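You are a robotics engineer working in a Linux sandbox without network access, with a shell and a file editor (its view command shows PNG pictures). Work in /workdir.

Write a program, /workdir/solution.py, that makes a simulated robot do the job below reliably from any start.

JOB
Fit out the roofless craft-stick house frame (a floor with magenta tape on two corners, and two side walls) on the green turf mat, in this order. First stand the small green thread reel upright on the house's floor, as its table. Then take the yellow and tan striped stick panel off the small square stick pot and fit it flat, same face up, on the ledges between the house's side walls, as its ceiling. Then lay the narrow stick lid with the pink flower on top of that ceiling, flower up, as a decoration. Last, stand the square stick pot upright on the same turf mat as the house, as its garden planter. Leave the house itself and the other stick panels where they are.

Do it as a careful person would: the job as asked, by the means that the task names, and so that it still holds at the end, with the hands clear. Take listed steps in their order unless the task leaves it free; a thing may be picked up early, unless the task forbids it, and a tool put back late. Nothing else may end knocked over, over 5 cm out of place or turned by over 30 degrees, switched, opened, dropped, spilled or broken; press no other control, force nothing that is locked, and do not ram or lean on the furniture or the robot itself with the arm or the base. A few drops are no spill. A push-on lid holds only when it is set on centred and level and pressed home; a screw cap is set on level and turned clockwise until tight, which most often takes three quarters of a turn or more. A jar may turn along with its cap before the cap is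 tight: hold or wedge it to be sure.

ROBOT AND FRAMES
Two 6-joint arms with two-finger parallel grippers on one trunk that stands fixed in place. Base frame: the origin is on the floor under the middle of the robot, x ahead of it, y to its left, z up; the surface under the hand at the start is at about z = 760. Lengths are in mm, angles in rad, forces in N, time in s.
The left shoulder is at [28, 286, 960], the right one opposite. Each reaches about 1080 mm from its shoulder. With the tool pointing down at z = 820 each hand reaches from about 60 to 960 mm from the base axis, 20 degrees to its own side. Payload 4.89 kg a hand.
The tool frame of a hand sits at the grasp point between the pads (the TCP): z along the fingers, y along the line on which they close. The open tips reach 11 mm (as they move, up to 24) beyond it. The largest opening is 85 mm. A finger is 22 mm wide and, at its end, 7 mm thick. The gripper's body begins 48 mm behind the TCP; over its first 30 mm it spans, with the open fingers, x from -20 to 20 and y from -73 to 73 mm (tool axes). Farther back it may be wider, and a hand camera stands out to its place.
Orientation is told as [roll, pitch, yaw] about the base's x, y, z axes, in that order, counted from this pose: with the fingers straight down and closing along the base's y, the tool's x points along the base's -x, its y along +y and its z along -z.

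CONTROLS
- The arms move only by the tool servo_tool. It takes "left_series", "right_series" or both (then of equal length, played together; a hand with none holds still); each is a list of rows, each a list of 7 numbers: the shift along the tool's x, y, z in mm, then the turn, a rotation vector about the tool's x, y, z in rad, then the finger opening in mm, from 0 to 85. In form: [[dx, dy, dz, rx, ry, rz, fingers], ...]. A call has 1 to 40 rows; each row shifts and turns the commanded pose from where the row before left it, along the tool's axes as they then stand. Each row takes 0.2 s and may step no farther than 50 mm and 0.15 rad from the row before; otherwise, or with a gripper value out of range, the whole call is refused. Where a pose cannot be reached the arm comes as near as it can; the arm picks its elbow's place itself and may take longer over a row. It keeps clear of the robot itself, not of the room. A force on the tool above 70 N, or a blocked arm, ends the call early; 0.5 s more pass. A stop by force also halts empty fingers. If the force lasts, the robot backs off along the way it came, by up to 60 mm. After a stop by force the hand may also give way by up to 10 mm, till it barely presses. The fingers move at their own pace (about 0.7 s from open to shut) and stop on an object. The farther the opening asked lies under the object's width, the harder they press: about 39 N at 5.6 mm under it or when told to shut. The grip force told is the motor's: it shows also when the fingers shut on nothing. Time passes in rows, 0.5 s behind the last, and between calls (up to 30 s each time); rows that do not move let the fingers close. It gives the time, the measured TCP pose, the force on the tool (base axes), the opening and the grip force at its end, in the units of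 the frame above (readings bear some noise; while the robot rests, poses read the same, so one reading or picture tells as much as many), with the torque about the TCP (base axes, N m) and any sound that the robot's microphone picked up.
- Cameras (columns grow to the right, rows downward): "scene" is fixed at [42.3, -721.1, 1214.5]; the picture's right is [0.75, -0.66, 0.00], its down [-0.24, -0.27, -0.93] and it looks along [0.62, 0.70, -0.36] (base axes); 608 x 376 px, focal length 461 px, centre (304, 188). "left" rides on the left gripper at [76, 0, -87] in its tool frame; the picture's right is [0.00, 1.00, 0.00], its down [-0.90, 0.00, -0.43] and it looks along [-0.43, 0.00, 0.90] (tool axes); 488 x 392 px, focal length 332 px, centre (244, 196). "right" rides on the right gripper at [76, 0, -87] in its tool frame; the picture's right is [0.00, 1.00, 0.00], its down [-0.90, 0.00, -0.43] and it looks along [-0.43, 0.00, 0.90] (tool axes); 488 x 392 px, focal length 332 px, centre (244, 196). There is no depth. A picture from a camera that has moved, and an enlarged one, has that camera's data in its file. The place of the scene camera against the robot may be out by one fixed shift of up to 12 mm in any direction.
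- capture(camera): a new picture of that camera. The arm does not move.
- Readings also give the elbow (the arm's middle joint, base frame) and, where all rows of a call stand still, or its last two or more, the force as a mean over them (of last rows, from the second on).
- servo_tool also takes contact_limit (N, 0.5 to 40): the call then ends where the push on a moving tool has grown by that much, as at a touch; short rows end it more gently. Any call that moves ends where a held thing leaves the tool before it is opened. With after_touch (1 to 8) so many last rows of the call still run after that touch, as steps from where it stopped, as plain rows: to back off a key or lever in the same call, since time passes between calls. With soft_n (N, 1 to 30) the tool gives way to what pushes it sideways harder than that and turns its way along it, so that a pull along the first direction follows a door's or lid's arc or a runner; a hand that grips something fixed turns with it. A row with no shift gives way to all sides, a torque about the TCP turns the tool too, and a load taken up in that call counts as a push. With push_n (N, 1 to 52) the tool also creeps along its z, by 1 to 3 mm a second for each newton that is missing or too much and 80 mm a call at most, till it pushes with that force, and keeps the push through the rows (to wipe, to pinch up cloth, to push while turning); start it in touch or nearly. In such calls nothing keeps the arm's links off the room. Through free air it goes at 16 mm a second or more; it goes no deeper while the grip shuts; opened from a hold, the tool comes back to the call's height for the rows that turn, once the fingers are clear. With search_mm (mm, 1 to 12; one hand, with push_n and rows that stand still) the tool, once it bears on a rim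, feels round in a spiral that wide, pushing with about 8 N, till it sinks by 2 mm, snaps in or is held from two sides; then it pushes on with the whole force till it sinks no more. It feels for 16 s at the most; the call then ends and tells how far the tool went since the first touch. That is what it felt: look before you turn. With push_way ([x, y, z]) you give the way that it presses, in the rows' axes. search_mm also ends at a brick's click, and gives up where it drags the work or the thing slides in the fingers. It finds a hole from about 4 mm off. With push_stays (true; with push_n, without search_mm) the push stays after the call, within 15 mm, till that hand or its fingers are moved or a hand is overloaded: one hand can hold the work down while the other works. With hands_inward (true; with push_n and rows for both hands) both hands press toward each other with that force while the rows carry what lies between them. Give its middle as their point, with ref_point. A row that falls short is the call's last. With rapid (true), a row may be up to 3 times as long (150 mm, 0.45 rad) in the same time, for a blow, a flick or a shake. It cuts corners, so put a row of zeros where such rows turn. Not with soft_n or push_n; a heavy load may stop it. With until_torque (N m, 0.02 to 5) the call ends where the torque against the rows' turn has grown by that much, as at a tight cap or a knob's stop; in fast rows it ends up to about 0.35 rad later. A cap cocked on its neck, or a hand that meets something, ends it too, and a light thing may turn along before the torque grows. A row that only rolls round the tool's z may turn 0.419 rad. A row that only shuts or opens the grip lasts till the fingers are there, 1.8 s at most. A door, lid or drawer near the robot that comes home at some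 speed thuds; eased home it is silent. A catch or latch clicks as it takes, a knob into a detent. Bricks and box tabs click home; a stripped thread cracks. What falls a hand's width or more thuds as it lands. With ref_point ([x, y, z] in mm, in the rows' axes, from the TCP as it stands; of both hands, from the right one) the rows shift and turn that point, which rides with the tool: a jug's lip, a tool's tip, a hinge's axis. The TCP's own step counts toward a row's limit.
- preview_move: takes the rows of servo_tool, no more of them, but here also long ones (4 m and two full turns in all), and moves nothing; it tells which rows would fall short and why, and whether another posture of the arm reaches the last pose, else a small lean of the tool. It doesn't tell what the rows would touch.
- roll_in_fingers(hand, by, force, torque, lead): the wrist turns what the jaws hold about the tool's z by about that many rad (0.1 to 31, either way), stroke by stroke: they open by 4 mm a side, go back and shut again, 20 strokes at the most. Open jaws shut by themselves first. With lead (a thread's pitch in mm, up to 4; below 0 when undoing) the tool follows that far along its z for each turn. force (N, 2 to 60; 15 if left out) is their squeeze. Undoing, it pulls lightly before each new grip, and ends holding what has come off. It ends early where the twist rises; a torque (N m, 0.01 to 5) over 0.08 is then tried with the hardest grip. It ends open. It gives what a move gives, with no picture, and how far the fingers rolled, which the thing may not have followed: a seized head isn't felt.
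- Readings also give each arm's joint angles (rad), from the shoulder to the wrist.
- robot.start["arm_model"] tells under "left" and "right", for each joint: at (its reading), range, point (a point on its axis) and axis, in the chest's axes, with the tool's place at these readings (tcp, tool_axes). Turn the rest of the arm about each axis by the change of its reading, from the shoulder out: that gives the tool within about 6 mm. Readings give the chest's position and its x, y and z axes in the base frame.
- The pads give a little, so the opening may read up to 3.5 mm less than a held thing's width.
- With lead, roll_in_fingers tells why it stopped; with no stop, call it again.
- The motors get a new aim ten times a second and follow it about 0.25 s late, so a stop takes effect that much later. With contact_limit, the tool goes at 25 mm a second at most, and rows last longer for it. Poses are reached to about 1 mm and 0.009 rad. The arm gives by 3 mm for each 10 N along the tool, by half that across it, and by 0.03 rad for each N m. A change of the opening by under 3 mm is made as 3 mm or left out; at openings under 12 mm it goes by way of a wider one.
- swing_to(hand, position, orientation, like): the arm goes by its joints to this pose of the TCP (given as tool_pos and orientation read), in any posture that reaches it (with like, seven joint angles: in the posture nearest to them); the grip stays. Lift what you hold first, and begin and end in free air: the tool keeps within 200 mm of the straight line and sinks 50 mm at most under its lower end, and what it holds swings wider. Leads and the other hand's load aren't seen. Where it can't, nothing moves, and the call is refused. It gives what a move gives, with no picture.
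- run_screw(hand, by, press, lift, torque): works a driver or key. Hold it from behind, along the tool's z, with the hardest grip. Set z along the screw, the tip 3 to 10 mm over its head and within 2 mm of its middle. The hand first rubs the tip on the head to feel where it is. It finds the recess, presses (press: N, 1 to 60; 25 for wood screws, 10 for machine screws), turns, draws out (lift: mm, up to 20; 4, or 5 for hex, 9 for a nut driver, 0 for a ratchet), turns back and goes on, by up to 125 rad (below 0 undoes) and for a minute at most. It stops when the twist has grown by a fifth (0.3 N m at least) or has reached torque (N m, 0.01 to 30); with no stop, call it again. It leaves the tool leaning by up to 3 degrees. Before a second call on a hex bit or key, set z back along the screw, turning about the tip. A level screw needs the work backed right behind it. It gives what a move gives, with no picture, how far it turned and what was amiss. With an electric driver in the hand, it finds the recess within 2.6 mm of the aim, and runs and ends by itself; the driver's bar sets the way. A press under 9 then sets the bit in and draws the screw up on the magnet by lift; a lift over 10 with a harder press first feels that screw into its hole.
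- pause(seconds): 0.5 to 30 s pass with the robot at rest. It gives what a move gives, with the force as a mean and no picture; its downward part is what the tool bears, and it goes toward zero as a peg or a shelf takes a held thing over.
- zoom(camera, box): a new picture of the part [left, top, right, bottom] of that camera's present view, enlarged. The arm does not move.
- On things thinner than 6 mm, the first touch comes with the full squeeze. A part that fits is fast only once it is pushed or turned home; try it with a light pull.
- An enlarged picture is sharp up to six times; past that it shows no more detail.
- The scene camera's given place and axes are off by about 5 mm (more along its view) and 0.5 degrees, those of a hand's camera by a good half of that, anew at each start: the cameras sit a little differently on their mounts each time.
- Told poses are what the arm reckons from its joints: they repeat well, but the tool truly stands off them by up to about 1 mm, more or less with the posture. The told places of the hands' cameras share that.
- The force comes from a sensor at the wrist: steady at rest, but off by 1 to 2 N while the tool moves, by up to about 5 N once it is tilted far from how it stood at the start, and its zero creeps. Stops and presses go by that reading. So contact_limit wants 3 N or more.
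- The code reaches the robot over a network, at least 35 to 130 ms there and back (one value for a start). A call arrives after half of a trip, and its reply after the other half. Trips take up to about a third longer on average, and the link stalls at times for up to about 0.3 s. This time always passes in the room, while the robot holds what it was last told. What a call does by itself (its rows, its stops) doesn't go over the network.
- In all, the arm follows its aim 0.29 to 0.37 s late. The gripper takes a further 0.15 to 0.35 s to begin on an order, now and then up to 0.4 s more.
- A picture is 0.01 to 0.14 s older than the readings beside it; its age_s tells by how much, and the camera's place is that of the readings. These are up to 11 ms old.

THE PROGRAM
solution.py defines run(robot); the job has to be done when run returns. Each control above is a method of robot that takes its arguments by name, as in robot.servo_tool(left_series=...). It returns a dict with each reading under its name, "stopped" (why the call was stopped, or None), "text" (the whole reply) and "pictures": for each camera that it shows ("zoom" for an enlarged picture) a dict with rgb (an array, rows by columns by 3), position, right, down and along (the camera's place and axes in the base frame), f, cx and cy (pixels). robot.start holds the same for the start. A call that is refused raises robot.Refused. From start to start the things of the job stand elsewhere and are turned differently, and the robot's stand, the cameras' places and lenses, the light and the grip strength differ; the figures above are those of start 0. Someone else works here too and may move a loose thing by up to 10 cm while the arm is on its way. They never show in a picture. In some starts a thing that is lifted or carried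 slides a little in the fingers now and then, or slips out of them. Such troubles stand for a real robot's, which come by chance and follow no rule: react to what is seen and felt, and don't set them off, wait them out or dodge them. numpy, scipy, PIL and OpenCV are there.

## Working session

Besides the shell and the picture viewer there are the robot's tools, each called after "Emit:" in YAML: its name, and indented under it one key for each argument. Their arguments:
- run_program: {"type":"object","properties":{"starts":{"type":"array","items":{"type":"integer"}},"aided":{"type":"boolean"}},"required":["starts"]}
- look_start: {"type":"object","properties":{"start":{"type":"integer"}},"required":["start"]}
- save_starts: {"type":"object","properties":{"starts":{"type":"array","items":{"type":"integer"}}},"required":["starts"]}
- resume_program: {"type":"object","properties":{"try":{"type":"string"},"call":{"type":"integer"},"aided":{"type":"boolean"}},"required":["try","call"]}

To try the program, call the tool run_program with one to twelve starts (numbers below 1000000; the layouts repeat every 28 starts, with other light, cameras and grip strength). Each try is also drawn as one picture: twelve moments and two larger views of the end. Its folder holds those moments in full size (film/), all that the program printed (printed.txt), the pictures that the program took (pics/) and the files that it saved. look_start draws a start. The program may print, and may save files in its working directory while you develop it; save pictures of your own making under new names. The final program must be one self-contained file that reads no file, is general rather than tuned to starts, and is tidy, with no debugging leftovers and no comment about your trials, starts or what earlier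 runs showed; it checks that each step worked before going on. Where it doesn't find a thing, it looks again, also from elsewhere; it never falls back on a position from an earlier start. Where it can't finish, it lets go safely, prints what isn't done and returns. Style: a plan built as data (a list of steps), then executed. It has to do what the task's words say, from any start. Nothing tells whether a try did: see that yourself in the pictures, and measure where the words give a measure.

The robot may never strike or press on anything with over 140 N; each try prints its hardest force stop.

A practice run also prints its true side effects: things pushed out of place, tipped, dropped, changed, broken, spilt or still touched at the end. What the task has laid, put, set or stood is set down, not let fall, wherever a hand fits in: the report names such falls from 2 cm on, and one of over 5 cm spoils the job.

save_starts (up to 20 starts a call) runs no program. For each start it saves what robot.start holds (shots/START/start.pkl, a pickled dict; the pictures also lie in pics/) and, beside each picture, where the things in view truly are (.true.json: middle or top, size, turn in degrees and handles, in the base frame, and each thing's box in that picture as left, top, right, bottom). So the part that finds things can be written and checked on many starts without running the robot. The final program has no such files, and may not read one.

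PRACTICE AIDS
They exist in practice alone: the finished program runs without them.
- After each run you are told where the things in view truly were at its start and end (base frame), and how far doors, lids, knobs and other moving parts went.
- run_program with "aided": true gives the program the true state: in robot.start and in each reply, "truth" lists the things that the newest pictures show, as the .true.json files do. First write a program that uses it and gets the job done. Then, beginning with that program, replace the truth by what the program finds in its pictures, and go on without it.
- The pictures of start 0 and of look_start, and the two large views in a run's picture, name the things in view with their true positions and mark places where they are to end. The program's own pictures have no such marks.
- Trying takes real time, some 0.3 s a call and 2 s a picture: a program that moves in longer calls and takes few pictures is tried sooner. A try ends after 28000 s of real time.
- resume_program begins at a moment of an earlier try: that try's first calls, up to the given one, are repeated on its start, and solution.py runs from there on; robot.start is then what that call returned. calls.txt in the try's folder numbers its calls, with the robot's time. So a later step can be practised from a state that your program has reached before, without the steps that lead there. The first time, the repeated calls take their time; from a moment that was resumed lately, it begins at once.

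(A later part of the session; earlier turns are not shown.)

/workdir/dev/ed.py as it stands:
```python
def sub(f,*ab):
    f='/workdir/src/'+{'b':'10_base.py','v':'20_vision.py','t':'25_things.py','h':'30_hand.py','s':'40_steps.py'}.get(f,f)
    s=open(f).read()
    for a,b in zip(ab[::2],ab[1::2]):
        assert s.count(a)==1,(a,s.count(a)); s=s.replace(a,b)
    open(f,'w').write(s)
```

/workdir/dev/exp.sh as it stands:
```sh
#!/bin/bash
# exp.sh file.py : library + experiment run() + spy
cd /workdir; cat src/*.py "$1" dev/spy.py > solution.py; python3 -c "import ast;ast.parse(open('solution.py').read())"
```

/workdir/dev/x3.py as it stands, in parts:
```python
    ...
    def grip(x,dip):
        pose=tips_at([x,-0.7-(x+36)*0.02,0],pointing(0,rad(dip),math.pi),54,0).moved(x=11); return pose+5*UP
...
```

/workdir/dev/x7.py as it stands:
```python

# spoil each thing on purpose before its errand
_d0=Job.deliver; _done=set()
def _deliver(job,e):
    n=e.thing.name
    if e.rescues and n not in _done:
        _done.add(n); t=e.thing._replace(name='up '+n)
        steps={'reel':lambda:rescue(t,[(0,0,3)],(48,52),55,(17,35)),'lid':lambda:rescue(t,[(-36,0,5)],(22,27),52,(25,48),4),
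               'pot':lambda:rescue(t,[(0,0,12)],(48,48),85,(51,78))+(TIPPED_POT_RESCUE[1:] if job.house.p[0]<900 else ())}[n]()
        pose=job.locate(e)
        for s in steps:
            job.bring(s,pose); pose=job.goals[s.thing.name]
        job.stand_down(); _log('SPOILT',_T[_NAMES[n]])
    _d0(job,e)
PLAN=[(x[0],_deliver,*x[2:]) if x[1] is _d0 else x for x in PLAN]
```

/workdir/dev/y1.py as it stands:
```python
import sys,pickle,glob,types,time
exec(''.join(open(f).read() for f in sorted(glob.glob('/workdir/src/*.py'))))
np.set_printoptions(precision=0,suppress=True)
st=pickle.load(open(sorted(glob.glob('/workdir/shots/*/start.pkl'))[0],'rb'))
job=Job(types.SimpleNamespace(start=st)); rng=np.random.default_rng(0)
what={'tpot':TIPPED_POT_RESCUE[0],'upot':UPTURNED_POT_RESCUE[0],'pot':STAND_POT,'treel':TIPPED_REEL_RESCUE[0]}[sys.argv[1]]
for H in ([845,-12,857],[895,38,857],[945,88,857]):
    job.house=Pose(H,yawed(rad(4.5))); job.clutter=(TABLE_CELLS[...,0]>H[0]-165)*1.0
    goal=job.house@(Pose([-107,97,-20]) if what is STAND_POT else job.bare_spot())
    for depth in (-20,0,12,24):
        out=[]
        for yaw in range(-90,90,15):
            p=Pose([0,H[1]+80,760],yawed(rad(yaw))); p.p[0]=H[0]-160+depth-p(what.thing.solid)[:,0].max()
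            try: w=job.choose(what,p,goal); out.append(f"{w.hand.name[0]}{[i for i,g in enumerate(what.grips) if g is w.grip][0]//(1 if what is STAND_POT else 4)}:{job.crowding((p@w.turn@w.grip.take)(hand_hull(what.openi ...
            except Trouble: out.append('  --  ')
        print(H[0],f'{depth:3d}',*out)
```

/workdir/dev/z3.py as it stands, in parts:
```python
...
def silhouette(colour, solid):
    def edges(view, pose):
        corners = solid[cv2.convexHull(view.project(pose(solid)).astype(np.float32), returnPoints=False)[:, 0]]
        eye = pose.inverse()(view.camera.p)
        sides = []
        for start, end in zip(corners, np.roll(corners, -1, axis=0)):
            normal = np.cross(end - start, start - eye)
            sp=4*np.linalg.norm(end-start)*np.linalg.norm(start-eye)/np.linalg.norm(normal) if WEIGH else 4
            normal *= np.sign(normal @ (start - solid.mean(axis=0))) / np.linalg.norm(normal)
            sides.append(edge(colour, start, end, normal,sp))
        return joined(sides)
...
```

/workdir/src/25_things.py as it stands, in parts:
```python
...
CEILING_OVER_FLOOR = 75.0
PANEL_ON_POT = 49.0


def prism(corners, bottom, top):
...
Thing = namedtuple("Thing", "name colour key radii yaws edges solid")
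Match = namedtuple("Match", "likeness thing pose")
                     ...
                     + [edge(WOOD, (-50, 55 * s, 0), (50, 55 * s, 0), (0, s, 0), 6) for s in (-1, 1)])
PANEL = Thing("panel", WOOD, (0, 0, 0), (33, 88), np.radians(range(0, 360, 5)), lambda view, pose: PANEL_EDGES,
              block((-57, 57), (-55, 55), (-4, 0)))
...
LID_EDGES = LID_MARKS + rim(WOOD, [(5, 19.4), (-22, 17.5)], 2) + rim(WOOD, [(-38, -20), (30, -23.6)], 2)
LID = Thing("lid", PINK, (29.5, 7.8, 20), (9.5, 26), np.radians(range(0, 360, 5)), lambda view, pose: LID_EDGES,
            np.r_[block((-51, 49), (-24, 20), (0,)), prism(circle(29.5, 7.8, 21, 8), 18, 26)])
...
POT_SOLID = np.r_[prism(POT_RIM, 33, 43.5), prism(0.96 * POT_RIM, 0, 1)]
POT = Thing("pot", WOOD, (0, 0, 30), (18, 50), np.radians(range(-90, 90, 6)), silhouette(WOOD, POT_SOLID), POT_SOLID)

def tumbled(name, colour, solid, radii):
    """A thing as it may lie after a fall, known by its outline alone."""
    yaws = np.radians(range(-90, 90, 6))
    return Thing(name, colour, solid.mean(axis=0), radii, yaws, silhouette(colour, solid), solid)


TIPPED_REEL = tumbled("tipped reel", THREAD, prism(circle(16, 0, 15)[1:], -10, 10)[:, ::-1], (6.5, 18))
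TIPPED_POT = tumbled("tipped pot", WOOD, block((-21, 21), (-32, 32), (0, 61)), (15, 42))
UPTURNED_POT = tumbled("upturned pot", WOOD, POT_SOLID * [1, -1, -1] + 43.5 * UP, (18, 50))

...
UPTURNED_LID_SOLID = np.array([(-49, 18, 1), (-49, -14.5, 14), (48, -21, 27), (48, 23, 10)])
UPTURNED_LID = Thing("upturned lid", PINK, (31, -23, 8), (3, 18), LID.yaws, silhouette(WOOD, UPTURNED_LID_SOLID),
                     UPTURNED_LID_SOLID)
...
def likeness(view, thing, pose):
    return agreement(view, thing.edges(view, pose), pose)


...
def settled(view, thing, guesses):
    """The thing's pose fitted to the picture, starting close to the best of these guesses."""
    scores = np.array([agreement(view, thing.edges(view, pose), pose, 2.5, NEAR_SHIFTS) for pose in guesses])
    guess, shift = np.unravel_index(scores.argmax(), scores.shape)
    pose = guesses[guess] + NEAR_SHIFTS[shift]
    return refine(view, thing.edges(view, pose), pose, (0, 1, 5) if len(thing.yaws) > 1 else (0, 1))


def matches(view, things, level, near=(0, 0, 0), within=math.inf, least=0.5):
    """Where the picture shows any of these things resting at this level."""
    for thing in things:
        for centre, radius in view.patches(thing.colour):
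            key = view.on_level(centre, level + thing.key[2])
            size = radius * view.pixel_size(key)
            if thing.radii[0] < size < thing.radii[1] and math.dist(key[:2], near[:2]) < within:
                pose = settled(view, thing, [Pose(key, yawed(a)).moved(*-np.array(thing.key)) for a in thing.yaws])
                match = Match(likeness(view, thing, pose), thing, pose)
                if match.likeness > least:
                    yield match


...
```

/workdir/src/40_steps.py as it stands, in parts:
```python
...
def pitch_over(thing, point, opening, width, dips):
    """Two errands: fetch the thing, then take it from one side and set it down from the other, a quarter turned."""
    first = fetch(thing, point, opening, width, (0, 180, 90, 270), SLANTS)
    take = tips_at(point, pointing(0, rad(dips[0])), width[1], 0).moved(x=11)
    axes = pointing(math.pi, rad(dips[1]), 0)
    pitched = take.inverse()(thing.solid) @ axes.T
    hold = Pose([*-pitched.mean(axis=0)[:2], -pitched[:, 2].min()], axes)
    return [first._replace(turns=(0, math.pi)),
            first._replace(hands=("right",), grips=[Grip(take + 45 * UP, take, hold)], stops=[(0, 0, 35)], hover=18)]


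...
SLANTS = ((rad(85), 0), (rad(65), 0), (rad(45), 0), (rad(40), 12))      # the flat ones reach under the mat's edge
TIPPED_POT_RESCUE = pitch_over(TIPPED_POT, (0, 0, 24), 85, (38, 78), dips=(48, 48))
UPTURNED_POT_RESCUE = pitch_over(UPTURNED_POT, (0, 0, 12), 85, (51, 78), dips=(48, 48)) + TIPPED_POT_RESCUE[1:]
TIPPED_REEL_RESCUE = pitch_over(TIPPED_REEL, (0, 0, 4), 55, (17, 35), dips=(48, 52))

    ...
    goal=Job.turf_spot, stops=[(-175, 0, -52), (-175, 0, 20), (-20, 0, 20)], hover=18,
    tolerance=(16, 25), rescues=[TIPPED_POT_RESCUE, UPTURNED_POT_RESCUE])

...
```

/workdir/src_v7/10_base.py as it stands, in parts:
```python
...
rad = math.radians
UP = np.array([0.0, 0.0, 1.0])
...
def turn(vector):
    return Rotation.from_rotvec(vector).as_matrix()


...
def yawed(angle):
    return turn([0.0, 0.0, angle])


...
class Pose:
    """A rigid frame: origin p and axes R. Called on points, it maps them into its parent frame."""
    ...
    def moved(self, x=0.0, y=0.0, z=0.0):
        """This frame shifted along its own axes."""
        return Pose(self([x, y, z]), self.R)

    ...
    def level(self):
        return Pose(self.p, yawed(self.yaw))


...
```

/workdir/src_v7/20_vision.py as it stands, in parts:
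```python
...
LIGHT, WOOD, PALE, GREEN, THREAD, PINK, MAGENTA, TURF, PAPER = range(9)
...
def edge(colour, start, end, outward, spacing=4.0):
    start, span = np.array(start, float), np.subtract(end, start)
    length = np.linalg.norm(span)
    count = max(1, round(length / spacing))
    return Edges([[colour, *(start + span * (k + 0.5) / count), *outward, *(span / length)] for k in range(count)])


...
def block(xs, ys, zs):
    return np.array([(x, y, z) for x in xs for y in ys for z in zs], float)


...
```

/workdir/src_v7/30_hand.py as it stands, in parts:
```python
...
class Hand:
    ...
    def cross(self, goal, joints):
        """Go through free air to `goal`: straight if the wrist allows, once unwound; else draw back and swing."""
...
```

```bash
cd /workdir && cp -r src src_v8 && python - <<'EOF'
exec(open('/workdir/dev/ed.py').read())
sub('t','''            normal = np.cross(end - start, start - eye)
            normal *= np.sign(normal @ (start - solid.mean(axis=0))) / np.linalg.norm(normal)
            sides.append(edge(colour, start, end, normal))
''','''            normal = np.cross(end - start, start - eye) / (math.dist(end, start) * math.dist(start, eye))
            shortening = np.linalg.norm(normal)
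            outward = normal * np.sign(normal @ (start - solid.mean(axis=0))) / shortening
            sides.append(edge(colour, start, end, outward, 4 / shortening))
''',
'''def tumbled(name, colour, solid, radii):
    """A thing as it may lie after a fall, known by its outline alone."""
    yaws = np.radians(range(-90, 90, 6))
    return Thing(name, colour, solid.mean(axis=0), radii, yaws, silhouette(colour, solid), solid)
''','''def tumbled(name, colour, solid, radii, yaws=POT.yaws):
    """A thing as it may lie after a fall, known by its outline alone."""
    return Thing(name, colour, solid.mean(axis=0), radii, yaws, silhouette(colour, solid), solid)


def tipped_pot(roll):
    """The pot on one of its sides, its mouth toward -x. It is built askew, so its outline tells where the mouth is."""
    solid = (POT_SOLID - 21.75 * UP) @ (turn([roll, 0, 0]) @ turn([0, -math.pi / 2, 0])).T
    return tumbled("tipped pot", WOOD, solid - solid[:, 2].min() * UP, (15, 42), ALL_ROUND)
''',
'''TIPPED_POT = tumbled("tipped pot", WOOD, block((-21, 21), (-32, 32), (0, 61)), (15, 42))
''','''POT_ON_WIDE_SIDE, POT_ON_NARROW_SIDE = tipped_pot(0), tipped_pot(rad(97))
''',
'''PANEL_ON_POT = 49.0
''','''PANEL_ON_POT = 49.0
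ALL_ROUND = np.radians(range(0, 360, 5))
''',
'''(33, 88), np.radians(range(0, 360, 5)), lambda''','''(33, 88), ALL_ROUND, lambda''',
'''(9.5, 26), np.radians(range(0, 360, 5)), lambda''','''(9.5, 26), ALL_ROUND, lambda''',
'''(3, 18), LID.yaws, silhouette''','''(3, 18), ALL_ROUND, silhouette''',
'''    """Where the picture shows any of these things resting at this level."""''',
'''    """Where the picture shows any of these things resting at this level. Each half turn is tried by itself."""''',
'''                pose = settled(view, thing, [Pose(key, yawed(a)).moved(*-np.array(thing.key)) for a in thing.yaws])
                match = Match(likeness(view, thing, pose), thing, pose)
                if match.likeness > least:
                    yield match
''','''                for yaws in np.array_split(thing.yaws, 1 + (thing.yaws is ALL_ROUND)):
                    pose = settled(view, thing, [Pose(key, yawed(a)).moved(*-np.array(thing.key)) for a in yaws])
                    match = Match(likeness(view, thing, pose), thing, pose)
                    if match.likeness > least:
                        yield match
''')
sub('s','''    return [first._replace(turns=(0, math.pi)),
''','''    wrong_way_round = [grip._replace(hold=Pose(R=yawed(math.pi)) @ grip.hold) for grip in first.grips]
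    return [first._replace(grips=first.grips + wrong_way_round),
''',
'''TIPPED_POT_RESCUE = pitch_over(TIPPED_POT, (0, 0, 24), 85, (38, 78), dips=(48, 48))
UPTURNED_POT_RESCUE = pitch_over(UPTURNED_POT, (0, 0, 12), 85, (51, 78), dips=(48, 48)) + TIPPED_POT_RESCUE[1:]
''','''WIDE_SIDE_RESCUE = pitch_over(POT_ON_WIDE_SIDE, (0, 0, 24), 85, (38, 78), dips=(48, 48))
NARROW_SIDE_RESCUE = pitch_over(POT_ON_NARROW_SIDE, (0, 0, 32), 85, (38, 78), dips=(48, 48))
UPTURNED_POT_RESCUE = pitch_over(UPTURNED_POT, (0, 0, 12), 85, (51, 78), dips=(48, 48)) + WIDE_SIDE_RESCUE[1:]
''',
'''rescues=[TIPPED_POT_RESCUE, UPTURNED_POT_RESCUE])''','''rescues=[WIDE_SIDE_RESCUE, NARROW_SIDE_RESCUE, UPTURNED_POT_RESCUE])''')
EOF
grep -n "TIPPED_POT" src/*.py dev/*.py dev/*.sh | grep -v "dev/z"; cat dev/ff.sh; awk 'length>120' src/*.py
```

```text
dev/fake2.py:102:            R.shape[n]={'tipped reel':REEL,'tipped pot':POT,'upturned lid':LID,'upturned pot':TIPPED_POT}[e.thing.name]; R.notes.append(f'@{g.p[:2]}')
dev/u1.py:3:V={'reel':[REEL,TIPPED_REEL],'lid':[LID,UPTURNED_LID],'pot':[POT,UPTURNED_POT,*TIPPED_POTS]}
dev/x7.py:9:               'pot':lambda:rescue(t,[(0,0,12)],(48,48),85,(51,78))+(TIPPED_POT_RESCUE[1:] if job.house.p[0]<900 else ())}[n]()
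dev/y1.py:6:what={'tpot':TIPPED_POT_RESCUE[0],'upot':UPTURNED_POT_RESCUE[0],'pot':STAND_POT,'treel':TIPPED_REEL_RESCUE[0]}[sys.argv[1]]
(python dev/fake2.py $1 $(seq 0 13) > /tmp/a.txt 2>&1 &  python dev/fake2.py $1 $(seq 14 27) > /tmp/b.txt 2>&1; wait); cat /tmp/a.txt /tmp/b.txt | cut -c1-420
```

```bash
cd /workdir && python - <<'EOF'
exec(open('/workdir/dev/ed.py').read())
sub('t','np.array_split(thing.yaws, 1 + (thing.yaws is ALL_ROUND))','np.array_split(thing.yaws, 2 if np.ptp(thing.yaws) > math.pi else 1)')
EOF
sed -i "s/'upturned pot':TIPPED_POT}/'upturned pot':POT_ON_WIDE_SIDE}/" dev/fake2.py; sed -i "s/TIPPED_POT_RESCUE/WIDE_SIDE_RESCUE/" dev/y1.py dev/x7.py; grep -n "rescues\|shape" dev/fake2.py | cut -c1-200; bash dev/ff.sh 0 | cut -c1-150 | head -30; bash dev/ff.sh 100 | cut -c1-330
```

```text
18:        s.K={h:Kinematics(s.start,h) for h in('left','right')}; s.held=None; s.near={}; s.notes=[]; s.moved=set(); s.cur=None; s.rows=0; s.shape={t.name:t for t in(REEL,LID,POT,PANEL)}
33:            th=s.shape[s.cur]; c=s.T[s.cur](th.solid); lp=np.r_[c,((c[:,None]+c[None])/2).reshape(-1,3)]
51:            w={'reel':31,'panel':2,'lid':40.8 if s.shape['lid'] is LID else 6,'pot':58}.get(s.cur,0)
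71:        B=[R.box[k] for k in('pen','cap','mat')]+[(R.T[t.name],t.solid.min(0),t.solid.max(0)) for t in R.shape.values() for t in [t._replace(name=base(t))]]; o=np.ones(p.shape[:-1])
76:matches=lambda v,ts,*a,**k:[Match(1,W['r'].shape[base(ts[0])],W['r'].T[base(ts[0])])]
89:    if R.seed>=100 and e.rescues and n not in R.moved:
90:        R.moved.add(n); s.places.pop(n,None); t=R.shape[n]=e.rescues[R.rng.integers(len(e.rescues))][0].thing
102:            R.shape[n]={'tipped reel':REEL,'tipped pot':POT,'upturned lid':LID,'upturned pot':POT_ON_WIDE_SIDE}[e.thing.name]; R.notes.append(f'@{g.p[:2]}')
0 587 re:l-20 pa:l0 li:r125/0 po:l-90  | LwallL/pot 5 [742.  62. 880.]
1 593 re:l-20 pa:l0 li:r21/0 po:l-90  | LwallL/pot 5 [792. 112. 880.]
2 624 re:l-20 pa:l0 li:r-166/2 po:l-90  | LwallL/pot 5 [842. 112. 874.]
3 578 re:l-50 pa:l0 li:r-136/0 po:l-90  | LwallL/pot 5 [792. 112. 880.]
4 581 re:l10 pa:l0 li:r156/0 po:l-90  | LwallL/pot 5 [742. 162. 895.]
5 626 re:l-20 pa:l0 li:r86/2 po:l-90  | LwallL/pot 5 [842. 112. 874.]
6 576 re:l-60 pa:l0 li:r-50/0 po:l-90  | LwallL/pot 5 [742. 112. 880.]
7 607 re:l0 pa:l0 li:r22/0 po:l-90  | LwallL/pot 5 [792. 112. 880.]
8 595 re:l-20 pa:l0 li:r31/0 po:l-90  | LwallL/pot 5 [742. 112. 880.]
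9 587 re:l-40 pa:l0 li:r137/0 po:l-90  | LwallL/pot 5 [792. 112. 880.]
10 622 re:l-20 pa:l0 li:r-119/2 po:l-90  | LwallL/pot 5 [842. 112. 874.]
11 620 re:l-20 pa:l0 li:r165/2 po:l-90  | LwallL/pot 5 [842. 112. 874.]
12 618 re:r10 pa:l0 li:r42/1 po:l-90  | cap/reel 1 [ 648. -187.  783.] | LwallL/pot 5 [842.  62. 880.]
13 602 re:l-20 pa:l0 li:r38/0 po:l-90  | LwallL/pot 5 [792. 112. 880.]
14 585 re:l-10 pa:l0 li:r-168/0 po:l-90  | LwallL/pot 5 [792. 112. 880.]
15 574 re:l-20 pa:l0 li:r-78/0 po:l-90  | LwallL/pot 5 [742. 112. 880.]
16 593 re:l-20 pa:l0 li:r81/0 po:l-90  | LwallL/pot 5 [792. 112. 880.]
17 586 re:l-20 pa:l0 li:r-49/5 po:l-90  | LwallL/pot 5 [842. 162. 895.]
18 580 re:l-20 pa:l0 li:r-99/0 po:l-90  | LwallL/pot 5 [792.  62. 880.]
19 584 re:l-20 pa:l0 li:r-47/0 po:l-90  | LwallL/pot 5 [792. 112. 880.]
20 585 re:l-20 pa:l0 li:r118/0 po:l-90  | LwallL/pot 5 [792. 112. 880.]
21 575 re:l0 pa:l0 li:r-54/0 po:l-90  | LwallL/pot 5 [792. 112. 880.]
22 587 re:l-20 pa:l0 li:r91/0 po:l-90  | LwallL/pot 5 [792. 112. 880.]
23 602 re:r0 pa:l0 li:r129/1 po:l-90  | LwallL/pot 5 [842.  62. 880.]
24 589 re:l-70 pa:l0 li:r174/0 po:l-90  | LwallL/pot 5 [792.  62. 880.]
25 594 re:l-20 pa:l0 li:r57/0 po:l-90  | LwallL/pot 5 [742. 162. 895.]
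26 583 re:l-20 pa:l0 li:r-128/0 po:l-90  | LwallL/pot 5 [792. 112. 880.]
27 586 re:l-30 pa:l0 li:r138/0 po:l-90  | LwallL/pot 5 [792. 112. 880.]
0 1472 <treel [-324 -27 -97]> <ulid [-408 -149 -97]> <tpot [-247 127 -97]>  | table/lid -11 [557. -57. 776.]
1 1493 <treel [-231  16 -97]> <ulid [-100  45 -20]> <tpot [-285  96 -97]>  | mat/lid -0 [787.  45. 869.] | table/lid -11 [495. -53. 776.]
2 1066 <treel [-340 135 -97]> ["stand the reel on the house's floor: no arm can take the tipped reel where it lies and bring it to its place", "stand the reel on the house's floor; fit the panel on the ledges; lay the lid on the ceiling; stand the pot on the turf mat"]
3 1609 <treel [-220 -131 -97]> <ulid [-238 -122 -97]> <tpot [-202  9 -97]>  | table/lid -11 [497. -57. 776.]
4 1029 <treel [-306 113 -97]> ["stand the reel on the house's floor: no arm can take the tipped reel where it lies and bring it to its place", "stand the reel on the house's floor; fit the panel on the ledges; lay the lid on the ceiling; stand the pot on the turf mat"]
5 1575 <treel [-200  19 -97]> <ulid [-308 -124 -97]> <tpot [-235  75 -97]>  | cap/lid -4 [638. -79. 782.] | table/lid -11 [517. -77. 776.]
6 1513 <treel [-221 -28 -97]> <ulid [-260 -35 -97]> <tpot [-108  65 -20]>  | table/lid -11 [443.  17. 776.]
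7 1455 <treel [-118  63 -20]> <ulid [-263 -185 -97]> <tpot [-210  11 -97]>  | table/lid -11 [497. -57. 776.]
8 1539 <treel [-302 -16 -97]> <ulid [-282 -153 -97]> <tpot [-261 118 -97]>  | table/lid -11 [443.  17. 776.]
9 1633 <treel [-269  1 -97]> <ulid [-257 -148 -97]> <upot [-110 -22 -20]>  | table/lid -11 [497. -57. 776.]
10 1637 <treel [-108  89 -20]> <ulid [-264 -30 -97]> <tpot [-128 -18 -20]>  | table/lid -11 [517. -77. 776.]
11 1623 <treel [-341 -81 -97]> <ulid [-289 -251 -97]> <upot [-123 -28 -20]>  | table/lid -11 [517. -77. 776.]
12 1537 <treel [-104 -27 -20]> <ulid [-336 -172 -97]> <tpot [-114  41 -20]>  | table/lid -11 [517. -77. 776.]
13 1565 <treel [-125  60 -20]> <ulid [-314 -215 -97]> <upot [-298 169 -97]>  | table/lid -11 [497. -57. 776.]
14 1513 <treel [-180 -10 -97]> <ulid [-493 -284 -97]> <tpot [-247  83 -97]>  | table/lid -11 [497. -57. 776.]
15 2106 <treel [-234  55 -97]> <ulid [-196 -97 -97]> ['lay the lid on the ceiling: no arm can take the upturned lid where it lies and bring it to its place', 'lay the lid on the ceiling; stand the pot on the turf mat']
16 1599 <treel [-197 -21 -97]> <ulid [-316 -334 -97]> <upot [-234  98 -97]>  | table/lid -11 [497. -57. 776.]
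17 1454 <treel [-403 -86 -97]> <ulid [-269 -114 -97]> <tpot [-216 140 -97]>  | cap/lid -6 [689. -15. 785.] | table/lid -11 [517. -77. 776.]
18 1643 <treel [-277 -40 -97]> <ulid [-110  78 -20]> <upot [-299  95 -97]>  | table/lid -11 [495. -73. 776.]
19 1560 <treel [-377 129 -97]> <ulid [-392 -251 -97]> <tpot [-256  54 -97]>  | table/lid -11 [497. -57. 776.]
20 1516 <treel [-211 -27 -97]> <ulid [-305 -171 -97]> <tpot [-291 163 -97]>  | table/lid -11 [477. -77. 776.]
21 1633 <treel [-205  52 -97]> <ulid [-364 -70 -97]> <upot [-121 -39 -20]>  | cap/lid -6 [569. -51. 786.] | table/lid -11 [ 443. -123.  776.]
22 1594 <treel [-337 122 -97]> <ulid [-338 -68 -97]> <upot [-297 122 -97]>  | Lpanel/reel -2 [522. 128. 839.] | cap/lid -3 [547. -84. 786.] | table/lid -11 [443.  17. 776.]
23 1534 <treel [-268  33 -97]> <ulid [-364 -87 -97]> <tpot [-289 132 -97]>  | table/lid -11 [463.  -3. 776.]
24 1553 <treel [-177  16 -97]> <ulid [-535 -249 -97]> <tpot [-203  31 -97]>  | table/lid -11 [497. -77. 776.]
25 1445 <treel [-338  71 -97]> <ulid [-124 -17 -20]> <tpot [-222  40 -97]>  | mat/lid -4 [706.  88. 859.] | table/lid -11 [463. -23. 776.]
26 1536 <treel [-104  30 -20]> <ulid [-220  72 -97]> <tpot [-120  23 -20]>  | pot/lid -7 [670. 126. 796.] | table/lid -11 [497. -57. 776.]
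27 1513 <treel [-104  24 -20]> <ulid [-346 -321 -97]> <tpot [-224  32 -97]>  | table/lid -11 [497. -57. 776.]
```

```bash
cd /workdir && bash dev/exp.sh dev/x10.py
```

```text
(no output)
```

Emit:
run_program:
  starts: [12,18,7,17,0,5]
  aided: true

```text
start 12: the program ran to its end; ended at 258 s after 155 calls; force stops 0; side effects: none; picture: runs/042_start12/film.png
truly, at the start (base frame, mm): green thread reel middle [662.0, -185.0, 770.0], turned -58.0 degrees; house frame floor top [945.0, -12.0, 857.0], turned -86.0 degrees; striped stick panel middle [652.0, 130.0, 807.0], turned -90.0 degrees; house frame ledges top [945.0, -12.0, 928.0], turned -86.0 degrees; flower lid middle [582.0, -328.0, 773.0], turned 48.0 degrees; top of the striped panel top [652.0, 130.0, 809.0], turned -90.0 degrees; square stick pot middle [651.0, 130.0, 783.0], turned -90.0 degrees; green turf mat middle [928.0, -37.0, 833.0], turned -90.0 degrees; roof panel middle [1022.0, -241.0, 895.0], turned -109.0 degrees; pen stand with a star middle [809.0, 292.0, 802.0], turned -114.0 degrees; braided stick pot middle [904.0, 343.0, 887.0], turned -90.0 degrees; olive lattice basket middle [940.0, 295.0, 857.0], turned -122.0 degrees; pink-lined stick pot middle [965.0, 323.0, 883.0], turned -90.0 degrees; skewer panel middle [947.0, 107.0, 840.0], turned -83.0 degrees; maroon bottle cap middle [650.0, -130.0, 766.0], turned -90.0 degrees; wood chip middle [810.0, -70.0, 838.0], turned -115.0 degrees
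truly, at the end (base frame, mm): green thread reel middle [662.0, -185.0, 770.0], turned -58.0 degrees; house frame floor top [945.0, -12.0, 857.0], turned -86.0 degrees; striped stick panel middle [944.0, -13.0, 930.0], turned -85.0 degrees; house frame ledges top [945.0, -12.0, 928.0], turned -86.0 degrees; flower lid middle [582.0, -328.0, 773.0], turned 48.0 degrees; top of the striped panel top [944.0, -13.0, 932.0], turned -85.0 degrees; square stick pot middle [844.0, 71.0, 860.0], turned 7.0 degrees; green turf mat middle [928.0, -37.0, 833.0], turned -90.0 degrees; roof panel middle [1022.0, -241.0, 895.0], turned -109.0 degrees; purple tape piece middle [569.0, -701.0, 764.0], turned -95.0 degrees; purple tape piece middle [571.0, -727.0, 764.0], turned -86.0 degrees; purple tape piece middle [568.0, -753.0, 764.0], turned -92.0 degrees; tape board middle [600.0, -740.0, 761.0], turned -90.0 degrees; purple tape piece middle [570.0, -779.0, 764.0], turned -83.0 degrees; wood chip middle [710.0, -670.0, 761.0], turned -70.0 degrees; round jute trivet middle [812.0, -542.0, 763.0], turned -90.0 degrees
truly, parts that move: bead box lid turns from 0 (shut) to 150 (open) degrees: -0 at the start, -0 to -0 on the way, -0 at the end

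start 18: the program ran to its end; ended at 439 s after 253 calls; force stops 0; side effects: none; picture: runs/042_start18/film.png
truly, at the start (base frame, mm): green thread reel middle [519.0, -135.0, 770.0], turned 72.0 degrees; house frame floor top [895.0, -12.0, 857.0], turned -86.0 degrees; striped stick panel middle [602.0, 130.0, 807.0], turned -90.0 degrees; house frame ledges top [895.0, -12.0, 928.0], turned -86.0 degrees; flower lid middle [564.0, -257.0, 773.0], turned -93.0 degrees; top of the striped panel top [602.0, 130.0, 809.0], turned -90.0 degrees; square stick pot middle [601.0, 130.0, 783.0], turned -90.0 degrees; green turf mat middle [878.0, -37.0, 833.0], turned -90.0 degrees; roof panel middle [972.0, -241.0, 895.0], turned -109.0 degrees; maroon bottle cap middle [600.0, -130.0, 766.0], turned -90.0 degrees; braided stick pot middle [854.0, 343.0, 887.0], turned -90.0 degrees; pen stand with a star middle [759.0, 292.0, 802.0], turned -114.0 degrees; white tape liner middle [785.0, -343.0, 832.0], its own corners [[791.0, -319.0, 831.0], [749.0, -392.0, 829.0], [768.0, -377.0, 831.0], [827.0, -305.0, 837.0]], 100% lying open; white tape liner middle [821.0, -309.0, 834.0], its own corners [[791.0, -272.0, 834.0], [841.0, -351.0, 830.0], [851.0, -346.0, 833.0], [814.0, -284.0, 839.0]], 100% lying open; olive lattice basket middle [890.0, 295.0, 857.0], turned -122.0 degrees; pink-lined stick pot middle [915.0, 323.0, 883.0], turned -90.0 degrees
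truly, at the end (base frame, mm): green thread reel middle [519.0, -135.0, 770.0], turned 72.0 degrees; house frame floor top [895.0, -12.0, 857.0], turned -86.0 degrees; striped stick panel middle [895.0, -12.0, 930.0], turned -86.0 degrees; house frame ledges top [895.0, -12.0, 928.0], turned -86.0 degrees; flower lid middle [564.0, -257.0, 773.0], turned -93.0 degrees; top of the striped panel top [895.0, -12.0, 932.0], turned -86.0 degrees; square stick pot middle [788.0, 80.0, 860.0], turned -176.0 degrees; green turf mat middle [878.0, -37.0, 833.0], turned -90.0 degrees; roof panel middle [972.0, -241.0, 895.0], turned -109.0 degrees; purple tape piece middle [519.0, -701.0, 764.0], turned -95.0 degrees; purple tape piece middle [521.0, -727.0, 764.0], turned -86.0 degrees; tape board middle [550.0, -740.0, 761.0], turned -90.0 degrees; wood chip middle [660.0, -670.0, 761.0], turned -70.0 degrees; wood chip middle [625.0, -705.0, 761.0], turned -140.0 degrees; purple tape piece middle [518.0, -753.0, 764.0], turned -92.0 degrees; purple tape piece middle [520.0, -779.0, 764.0], turned -83.0 degrees
truly, parts that move: bead box lid turns from 0 (shut) to 150 (open) degrees: -0 at the start, -0 to -0 on the way, -0 at the end

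start 7: the program ran to its end; ended at 500 s after 288 calls; force stops 0; side effects: none; picture: runs/042_start7/film.png
truly, at the start (base frame, mm): green thread reel middle [412.0, -101.0, 770.0], turned -96.0 degrees; house frame floor top [895.0, 38.0, 857.0], turned -86.0 degrees; striped stick panel middle [602.0, 180.0, 807.0], turned -90.0 degrees; house frame ledges top [895.0, 38.0, 928.0], turned -86.0 degrees; flower lid middle [615.0, -239.0, 773.0], turned 28.0 degrees; top of the striped panel top [602.0, 180.0, 809.0], turned -90.0 degrees; square stick pot middle [601.0, 180.0, 783.0], turned -90.0 degrees; green turf mat middle [878.0, 13.0, 833.0], turned -90.0 degrees; roof panel middle [972.0, -191.0, 895.0], turned -109.0 degrees; maroon bottle cap middle [600.0, -80.0, 766.0], turned -90.0 degrees; white tape liner middle [785.0, -293.0, 832.0], its own corners [[791.0, -269.0, 831.0], [749.0, -342.0, 829.0], [768.0, -327.0, 831.0], [827.0, -255.0, 837.0]], 100% lying open; white tape liner middle [821.0, -259.0, 834.0], its own corners [[791.0, -222.0, 834.0], [841.0, -301.0, 830.0], [851.0, -296.0, 833.0], [815.0, -234.0, 839.0]], 100% lying open; pen stand with a star middle [759.0, 342.0, 802.0], turned -114.0 degrees; white tape liner middle [837.0, -218.0, 838.0], its own corners [[837.0, -184.0, 837.0], [820.0, -246.0, 836.0], [842.0, -229.0, 838.0], [843.0, -182.0, 838.0]], 100% lying open; white tape liner middle [838.0, -294.0, 831.0], its own corners [[834.0, -286.0, 831.0], [816.0, -312.0, 831.0], [865.0, -292.0, 832.0], [866.0, -282.0, 830.0]], 100% lying open; craft stick middle [845.0, -241.0, 831.0], turned -40.0 degrees
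truly, at the end (base frame, mm): green thread reel middle [412.0, -101.0, 770.0], turned -96.0 degrees; house frame floor top [895.0, 38.0, 857.0], turned -86.0 degrees; striped stick panel middle [896.0, 37.0, 930.0], turned -86.0 degrees; house frame ledges top [895.0, 38.0, 928.0], turned -86.0 degrees; flower lid middle [615.0, -239.0, 773.0], turned 28.0 degrees; top of the striped panel top [896.0, 37.0, 932.0], turned -86.0 degrees; square stick pot middle [791.0, 122.0, 860.0], turned -176.0 degrees; green turf mat middle [878.0, 13.0, 833.0], turned -90.0 degrees; roof panel middle [972.0, -191.0, 895.0], turned -109.0 degrees; purple tape piece middle [519.0, -651.0, 764.0], turned -95.0 degrees; purple tape piece middle [521.0, -677.0, 764.0], turned -86.0 degrees; tape board middle [550.0, -690.0, 761.0], turned -90.0 degrees; purple tape piece middle [518.0, -703.0, 764.0], turned -92.0 degrees; wood chip middle [660.0, -620.0, 761.0], turned -70.0 degrees; purple tape piece middle [520.0, -729.0, 764.0], turned -83.0 degrees; round jute trivet middle [762.0, -492.0, 763.0], turned -90.0 degrees
truly, parts that move: bead box lid turns from 0 (shut) to 150 (open) degrees: -0 at the start, -0 to -0 on the way, -0 at the end

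start 17: the program ran to its end; ended at 571 s after 331 calls; force stops 0; side effects: square pot tipped; picture: runs/042_start17/film.png
truly, at the start (base frame, mm): green thread reel middle [554.0, -36.0, 770.0], turned 3.0 degrees; striped stick panel middle [652.0, 230.0, 807.0], turned -90.0 degrees; flower lid middle [614.0, -320.0, 773.0], turned -43.0 degrees; top of the striped panel top [652.0, 230.0, 809.0], turned -90.0 degrees; square stick pot middle [651.0, 230.0, 783.0], turned -90.0 degrees; green turf mat middle [928.0, 63.0, 833.0], turned -90.0 degrees; roof panel middle [1022.0, -141.0, 895.0], turned -109.0 degrees; white tape liner middle [835.0, -243.0, 832.0], its own corners [[841.0, -219.0, 831.0], [799.0, -292.0, 829.0], [818.0, -277.0, 831.0], [877.0, -205.0, 837.0]], 100% lying open; maroon bottle cap middle [650.0, -30.0, 766.0], turned -90.0 degrees; white tape liner middle [871.0, -209.0, 834.0], its own corners [[841.0, -172.0, 834.0], [891.0, -251.0, 830.0], [901.0, -246.0, 833.0], [865.0, -184.0, 839.0]], 100% lying open; white tape liner middle [887.0, -168.0, 838.0], its own corners [[887.0, -134.0, 837.0], [870.0, -196.0, 836.0], [892.0, -179.0, 838.0], [893.0, -132.0, 838.0]], 100% lying open; braided stick pot middle [904.0, 443.0, 887.0], turned -90.0 degrees; white tape liner middle [888.0, -244.0, 831.0], its own corners [[884.0, -236.0, 831.0], [866.0, -262.0, 831.0], [915.0, -242.0, 832.0], [917.0, -232.0, 830.0]], 100% lying open; pen stand with a star middle [809.0, 392.0, 802.0], turned -114.0 degrees; bead box lid middle [906.0, -281.0, 857.0], turned to -0.0 degrees (shut 0.0, open 150.0); craft stick middle [895.0, -191.0, 831.0], turned -40.0 degrees
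truly, at the end (base frame, mm): green thread reel middle [554.0, -36.0, 770.0], turned 3.0 degrees; house frame floor top [945.0, 88.0, 857.0], turned -86.0 degrees; striped stick panel middle [944.0, 88.0, 930.0], turned -85.0 degrees; house frame ledges top [945.0, 88.0, 928.0], turned -86.0 degrees; flower lid middle [614.0, -320.0, 773.0], turned -43.0 degrees; top of the striped panel top [944.0, 88.0, 932.0], turned -85.0 degrees; square stick pot middle [525.0, 41.0, 789.0], turned 25.0 degrees; green turf mat middle [928.0, 63.0, 833.0], turned -90.0 degrees; roof panel middle [1022.0, -141.0, 895.0], turned -109.0 degrees; purple tape piece middle [569.0, -601.0, 764.0], turned -95.0 degrees; purple tape piece middle [571.0, -627.0, 764.0], turned -86.0 degrees; purple tape piece middle [568.0, -653.0, 764.0], turned -92.0 degrees; tape board middle [600.0, -640.0, 761.0], turned -90.0 degrees; purple tape piece middle [570.0, -679.0, 764.0], turned -83.0 degrees; wood chip middle [465.0, -725.0, 761.0], turned -30.0 degrees; wood chip middle [710.0, -570.0, 761.0], turned -70.0 degrees
truly, parts that move: bead box lid turns from 0 (shut) to 150 (open) degrees: -0 at the start, -0 to -0 on the way, -0 at the end
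Not done stand the pot on the turf mat

start 0: the program ran to its end; ended at 368 s after 218 calls; force stops 0; side effects: none; picture: runs/042_start0/film.png
truly, at the start (base frame, mm): green thread reel middle [475.0, -159.0, 770.0], turned 108.0 degrees; house frame floor top [845.0, -12.0, 857.0], turned -86.0 degrees; striped stick panel middle [552.0, 130.0, 807.0], turned -90.0 degrees; house frame ledges top [845.0, -12.0, 928.0], turned -86.0 degrees; flower lid middle [361.0, -237.0, 773.0], turned 131.0 degrees; top of the striped panel top [552.0, 130.0, 809.0], turned -90.0 degrees; square stick pot middle [551.0, 130.0, 783.0], turned -90.0 degrees; green turf mat middle [828.0, -37.0, 833.0], turned -90.0 degrees; roof panel middle [922.0, -241.0, 895.0], turned -109.0 degrees; white tape liner middle [735.0, -343.0, 832.0], its own corners [[741.0, -319.0, 831.0], [699.0, -392.0, 829.0], [718.0, -377.0, 831.0], [777.0, -305.0, 837.0]], 100% lying open; white tape liner middle [787.0, -268.0, 838.0], its own corners [[787.0, -234.0, 837.0], [770.0, -296.0, 836.0], [792.0, -279.0, 838.0], [793.0, -232.0, 838.0]], 100% lying open; white tape liner middle [771.0, -309.0, 834.0], its own corners [[741.0, -272.0, 834.0], [791.0, -351.0, 830.0], [801.0, -346.0, 833.0], [764.0, -284.0, 839.0]], 100% lying open; craft stick middle [805.0, -252.0, 840.0], turned -168.0 degrees; craft stick middle [802.0, -241.0, 838.0], turned -81.0 degrees; craft stick middle [795.0, -291.0, 831.0], turned -40.0 degrees; craft stick middle [818.0, -263.0, 838.0], turned -137.0 degrees
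truly, at the end (base frame, mm): green thread reel middle [475.0, -159.0, 770.0], turned 108.0 degrees; house frame floor top [845.0, -12.0, 857.0], turned -86.0 degrees; striped stick panel middle [845.0, -13.0, 930.0], turned -85.0 degrees; house frame ledges top [845.0, -12.0, 928.0], turned -86.0 degrees; flower lid middle [361.0, -237.0, 773.0], turned 131.0 degrees; top of the striped panel top [845.0, -13.0, 932.0], turned -85.0 degrees; square stick pot middle [740.0, 69.0, 860.0], turned 6.0 degrees; green turf mat middle [828.0, -37.0, 833.0], turned -90.0 degrees; roof panel middle [922.0, -241.0, 895.0], turned -109.0 degrees; purple tape piece middle [469.0, -701.0, 764.0], turned -95.0 degrees; wood chip middle [610.0, -670.0, 761.0], turned -70.0 degrees; wood chip middle [575.0, -705.0, 761.0], turned -140.0 degrees; purple tape piece middle [471.0, -727.0, 764.0], turned -86.0 degrees; tape board middle [500.0, -740.0, 761.0], turned -90.0 degrees; round jute trivet middle [712.0, -542.0, 763.0], turned -90.0 degrees; purple tape piece middle [468.0, -753.0, 764.0], turned -92.0 degrees
truly, parts that move: bead box lid turns from 0 (shut) to 150 (open) degrees: -0 at the start, -0 to -0 on the way, -0 at the end

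start 5: the program ran to its end; ended at 484 s after 291 calls; force stops 0; side effects: none; picture: runs/042_start5/film.png
truly, at the start (base frame, mm): green thread reel middle [570.0, -88.0, 770.0], turned 56.0 degrees; house frame floor top [945.0, 38.0, 857.0], turned -86.0 degrees; striped stick panel middle [652.0, 180.0, 807.0], turned -90.0 degrees; house frame ledges top [945.0, 38.0, 928.0], turned -86.0 degrees; flower lid middle [552.0, -316.0, 773.0], turned 92.0 degrees; top of the striped panel top [652.0, 180.0, 809.0], turned -90.0 degrees; square stick pot middle [651.0, 180.0, 783.0], turned -90.0 degrees; green turf mat middle [928.0, 13.0, 833.0], turned -90.0 degrees; roof panel middle [1022.0, -191.0, 895.0], turned -109.0 degrees; maroon bottle cap middle [650.0, -80.0, 766.0], turned -90.0 degrees; white tape liner middle [835.0, -293.0, 832.0], its own corners [[841.0, -269.0, 831.0], [799.0, -342.0, 829.0], [818.0, -327.0, 831.0], [877.0, -255.0, 837.0]], 100% lying open
truly, at the end (base frame, mm): green thread reel middle [570.0, -88.0, 770.0], turned 56.0 degrees; house frame floor top [945.0, 38.0, 857.0], turned -86.0 degrees; striped stick panel middle [945.0, 38.0, 930.0], turned -85.0 degrees; house frame ledges top [945.0, 38.0, 928.0], turned -86.0 degrees; flower lid middle [552.0, -316.0, 773.0], turned 92.0 degrees; top of the striped panel top [945.0, 38.0, 932.0], turned -85.0 degrees; square stick pot middle [843.0, 119.0, 860.0], turned -92.0 degrees; green turf mat middle [928.0, 13.0, 833.0], turned -90.0 degrees; roof panel middle [1022.0, -191.0, 895.0], turned -109.0 degrees; purple tape piece middle [569.0, -651.0, 764.0], turned -95.0 degrees; purple tape piece middle [571.0, -677.0, 764.0],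 turned -86.0 degrees; purple tape piece middle [568.0, -703.0, 764.0], turned -92.0 degrees; tape board middle [600.0, -690.0, 761.0], turned -90.0 degrees; purple tape piece middle [570.0, -729.0, 764.0], turned -83.0 degrees; wood chip middle [710.0, -620.0, 761.0], turned -70.0 degrees; wood chip middle [465.0, -775.0, 761.0], turned -30.0 degrees
truly, parts that move: bead box lid turns from 0 (shut) to 150 (open) degrees: -0 at the start, -0 to -0 on the way, -0 at the end
```

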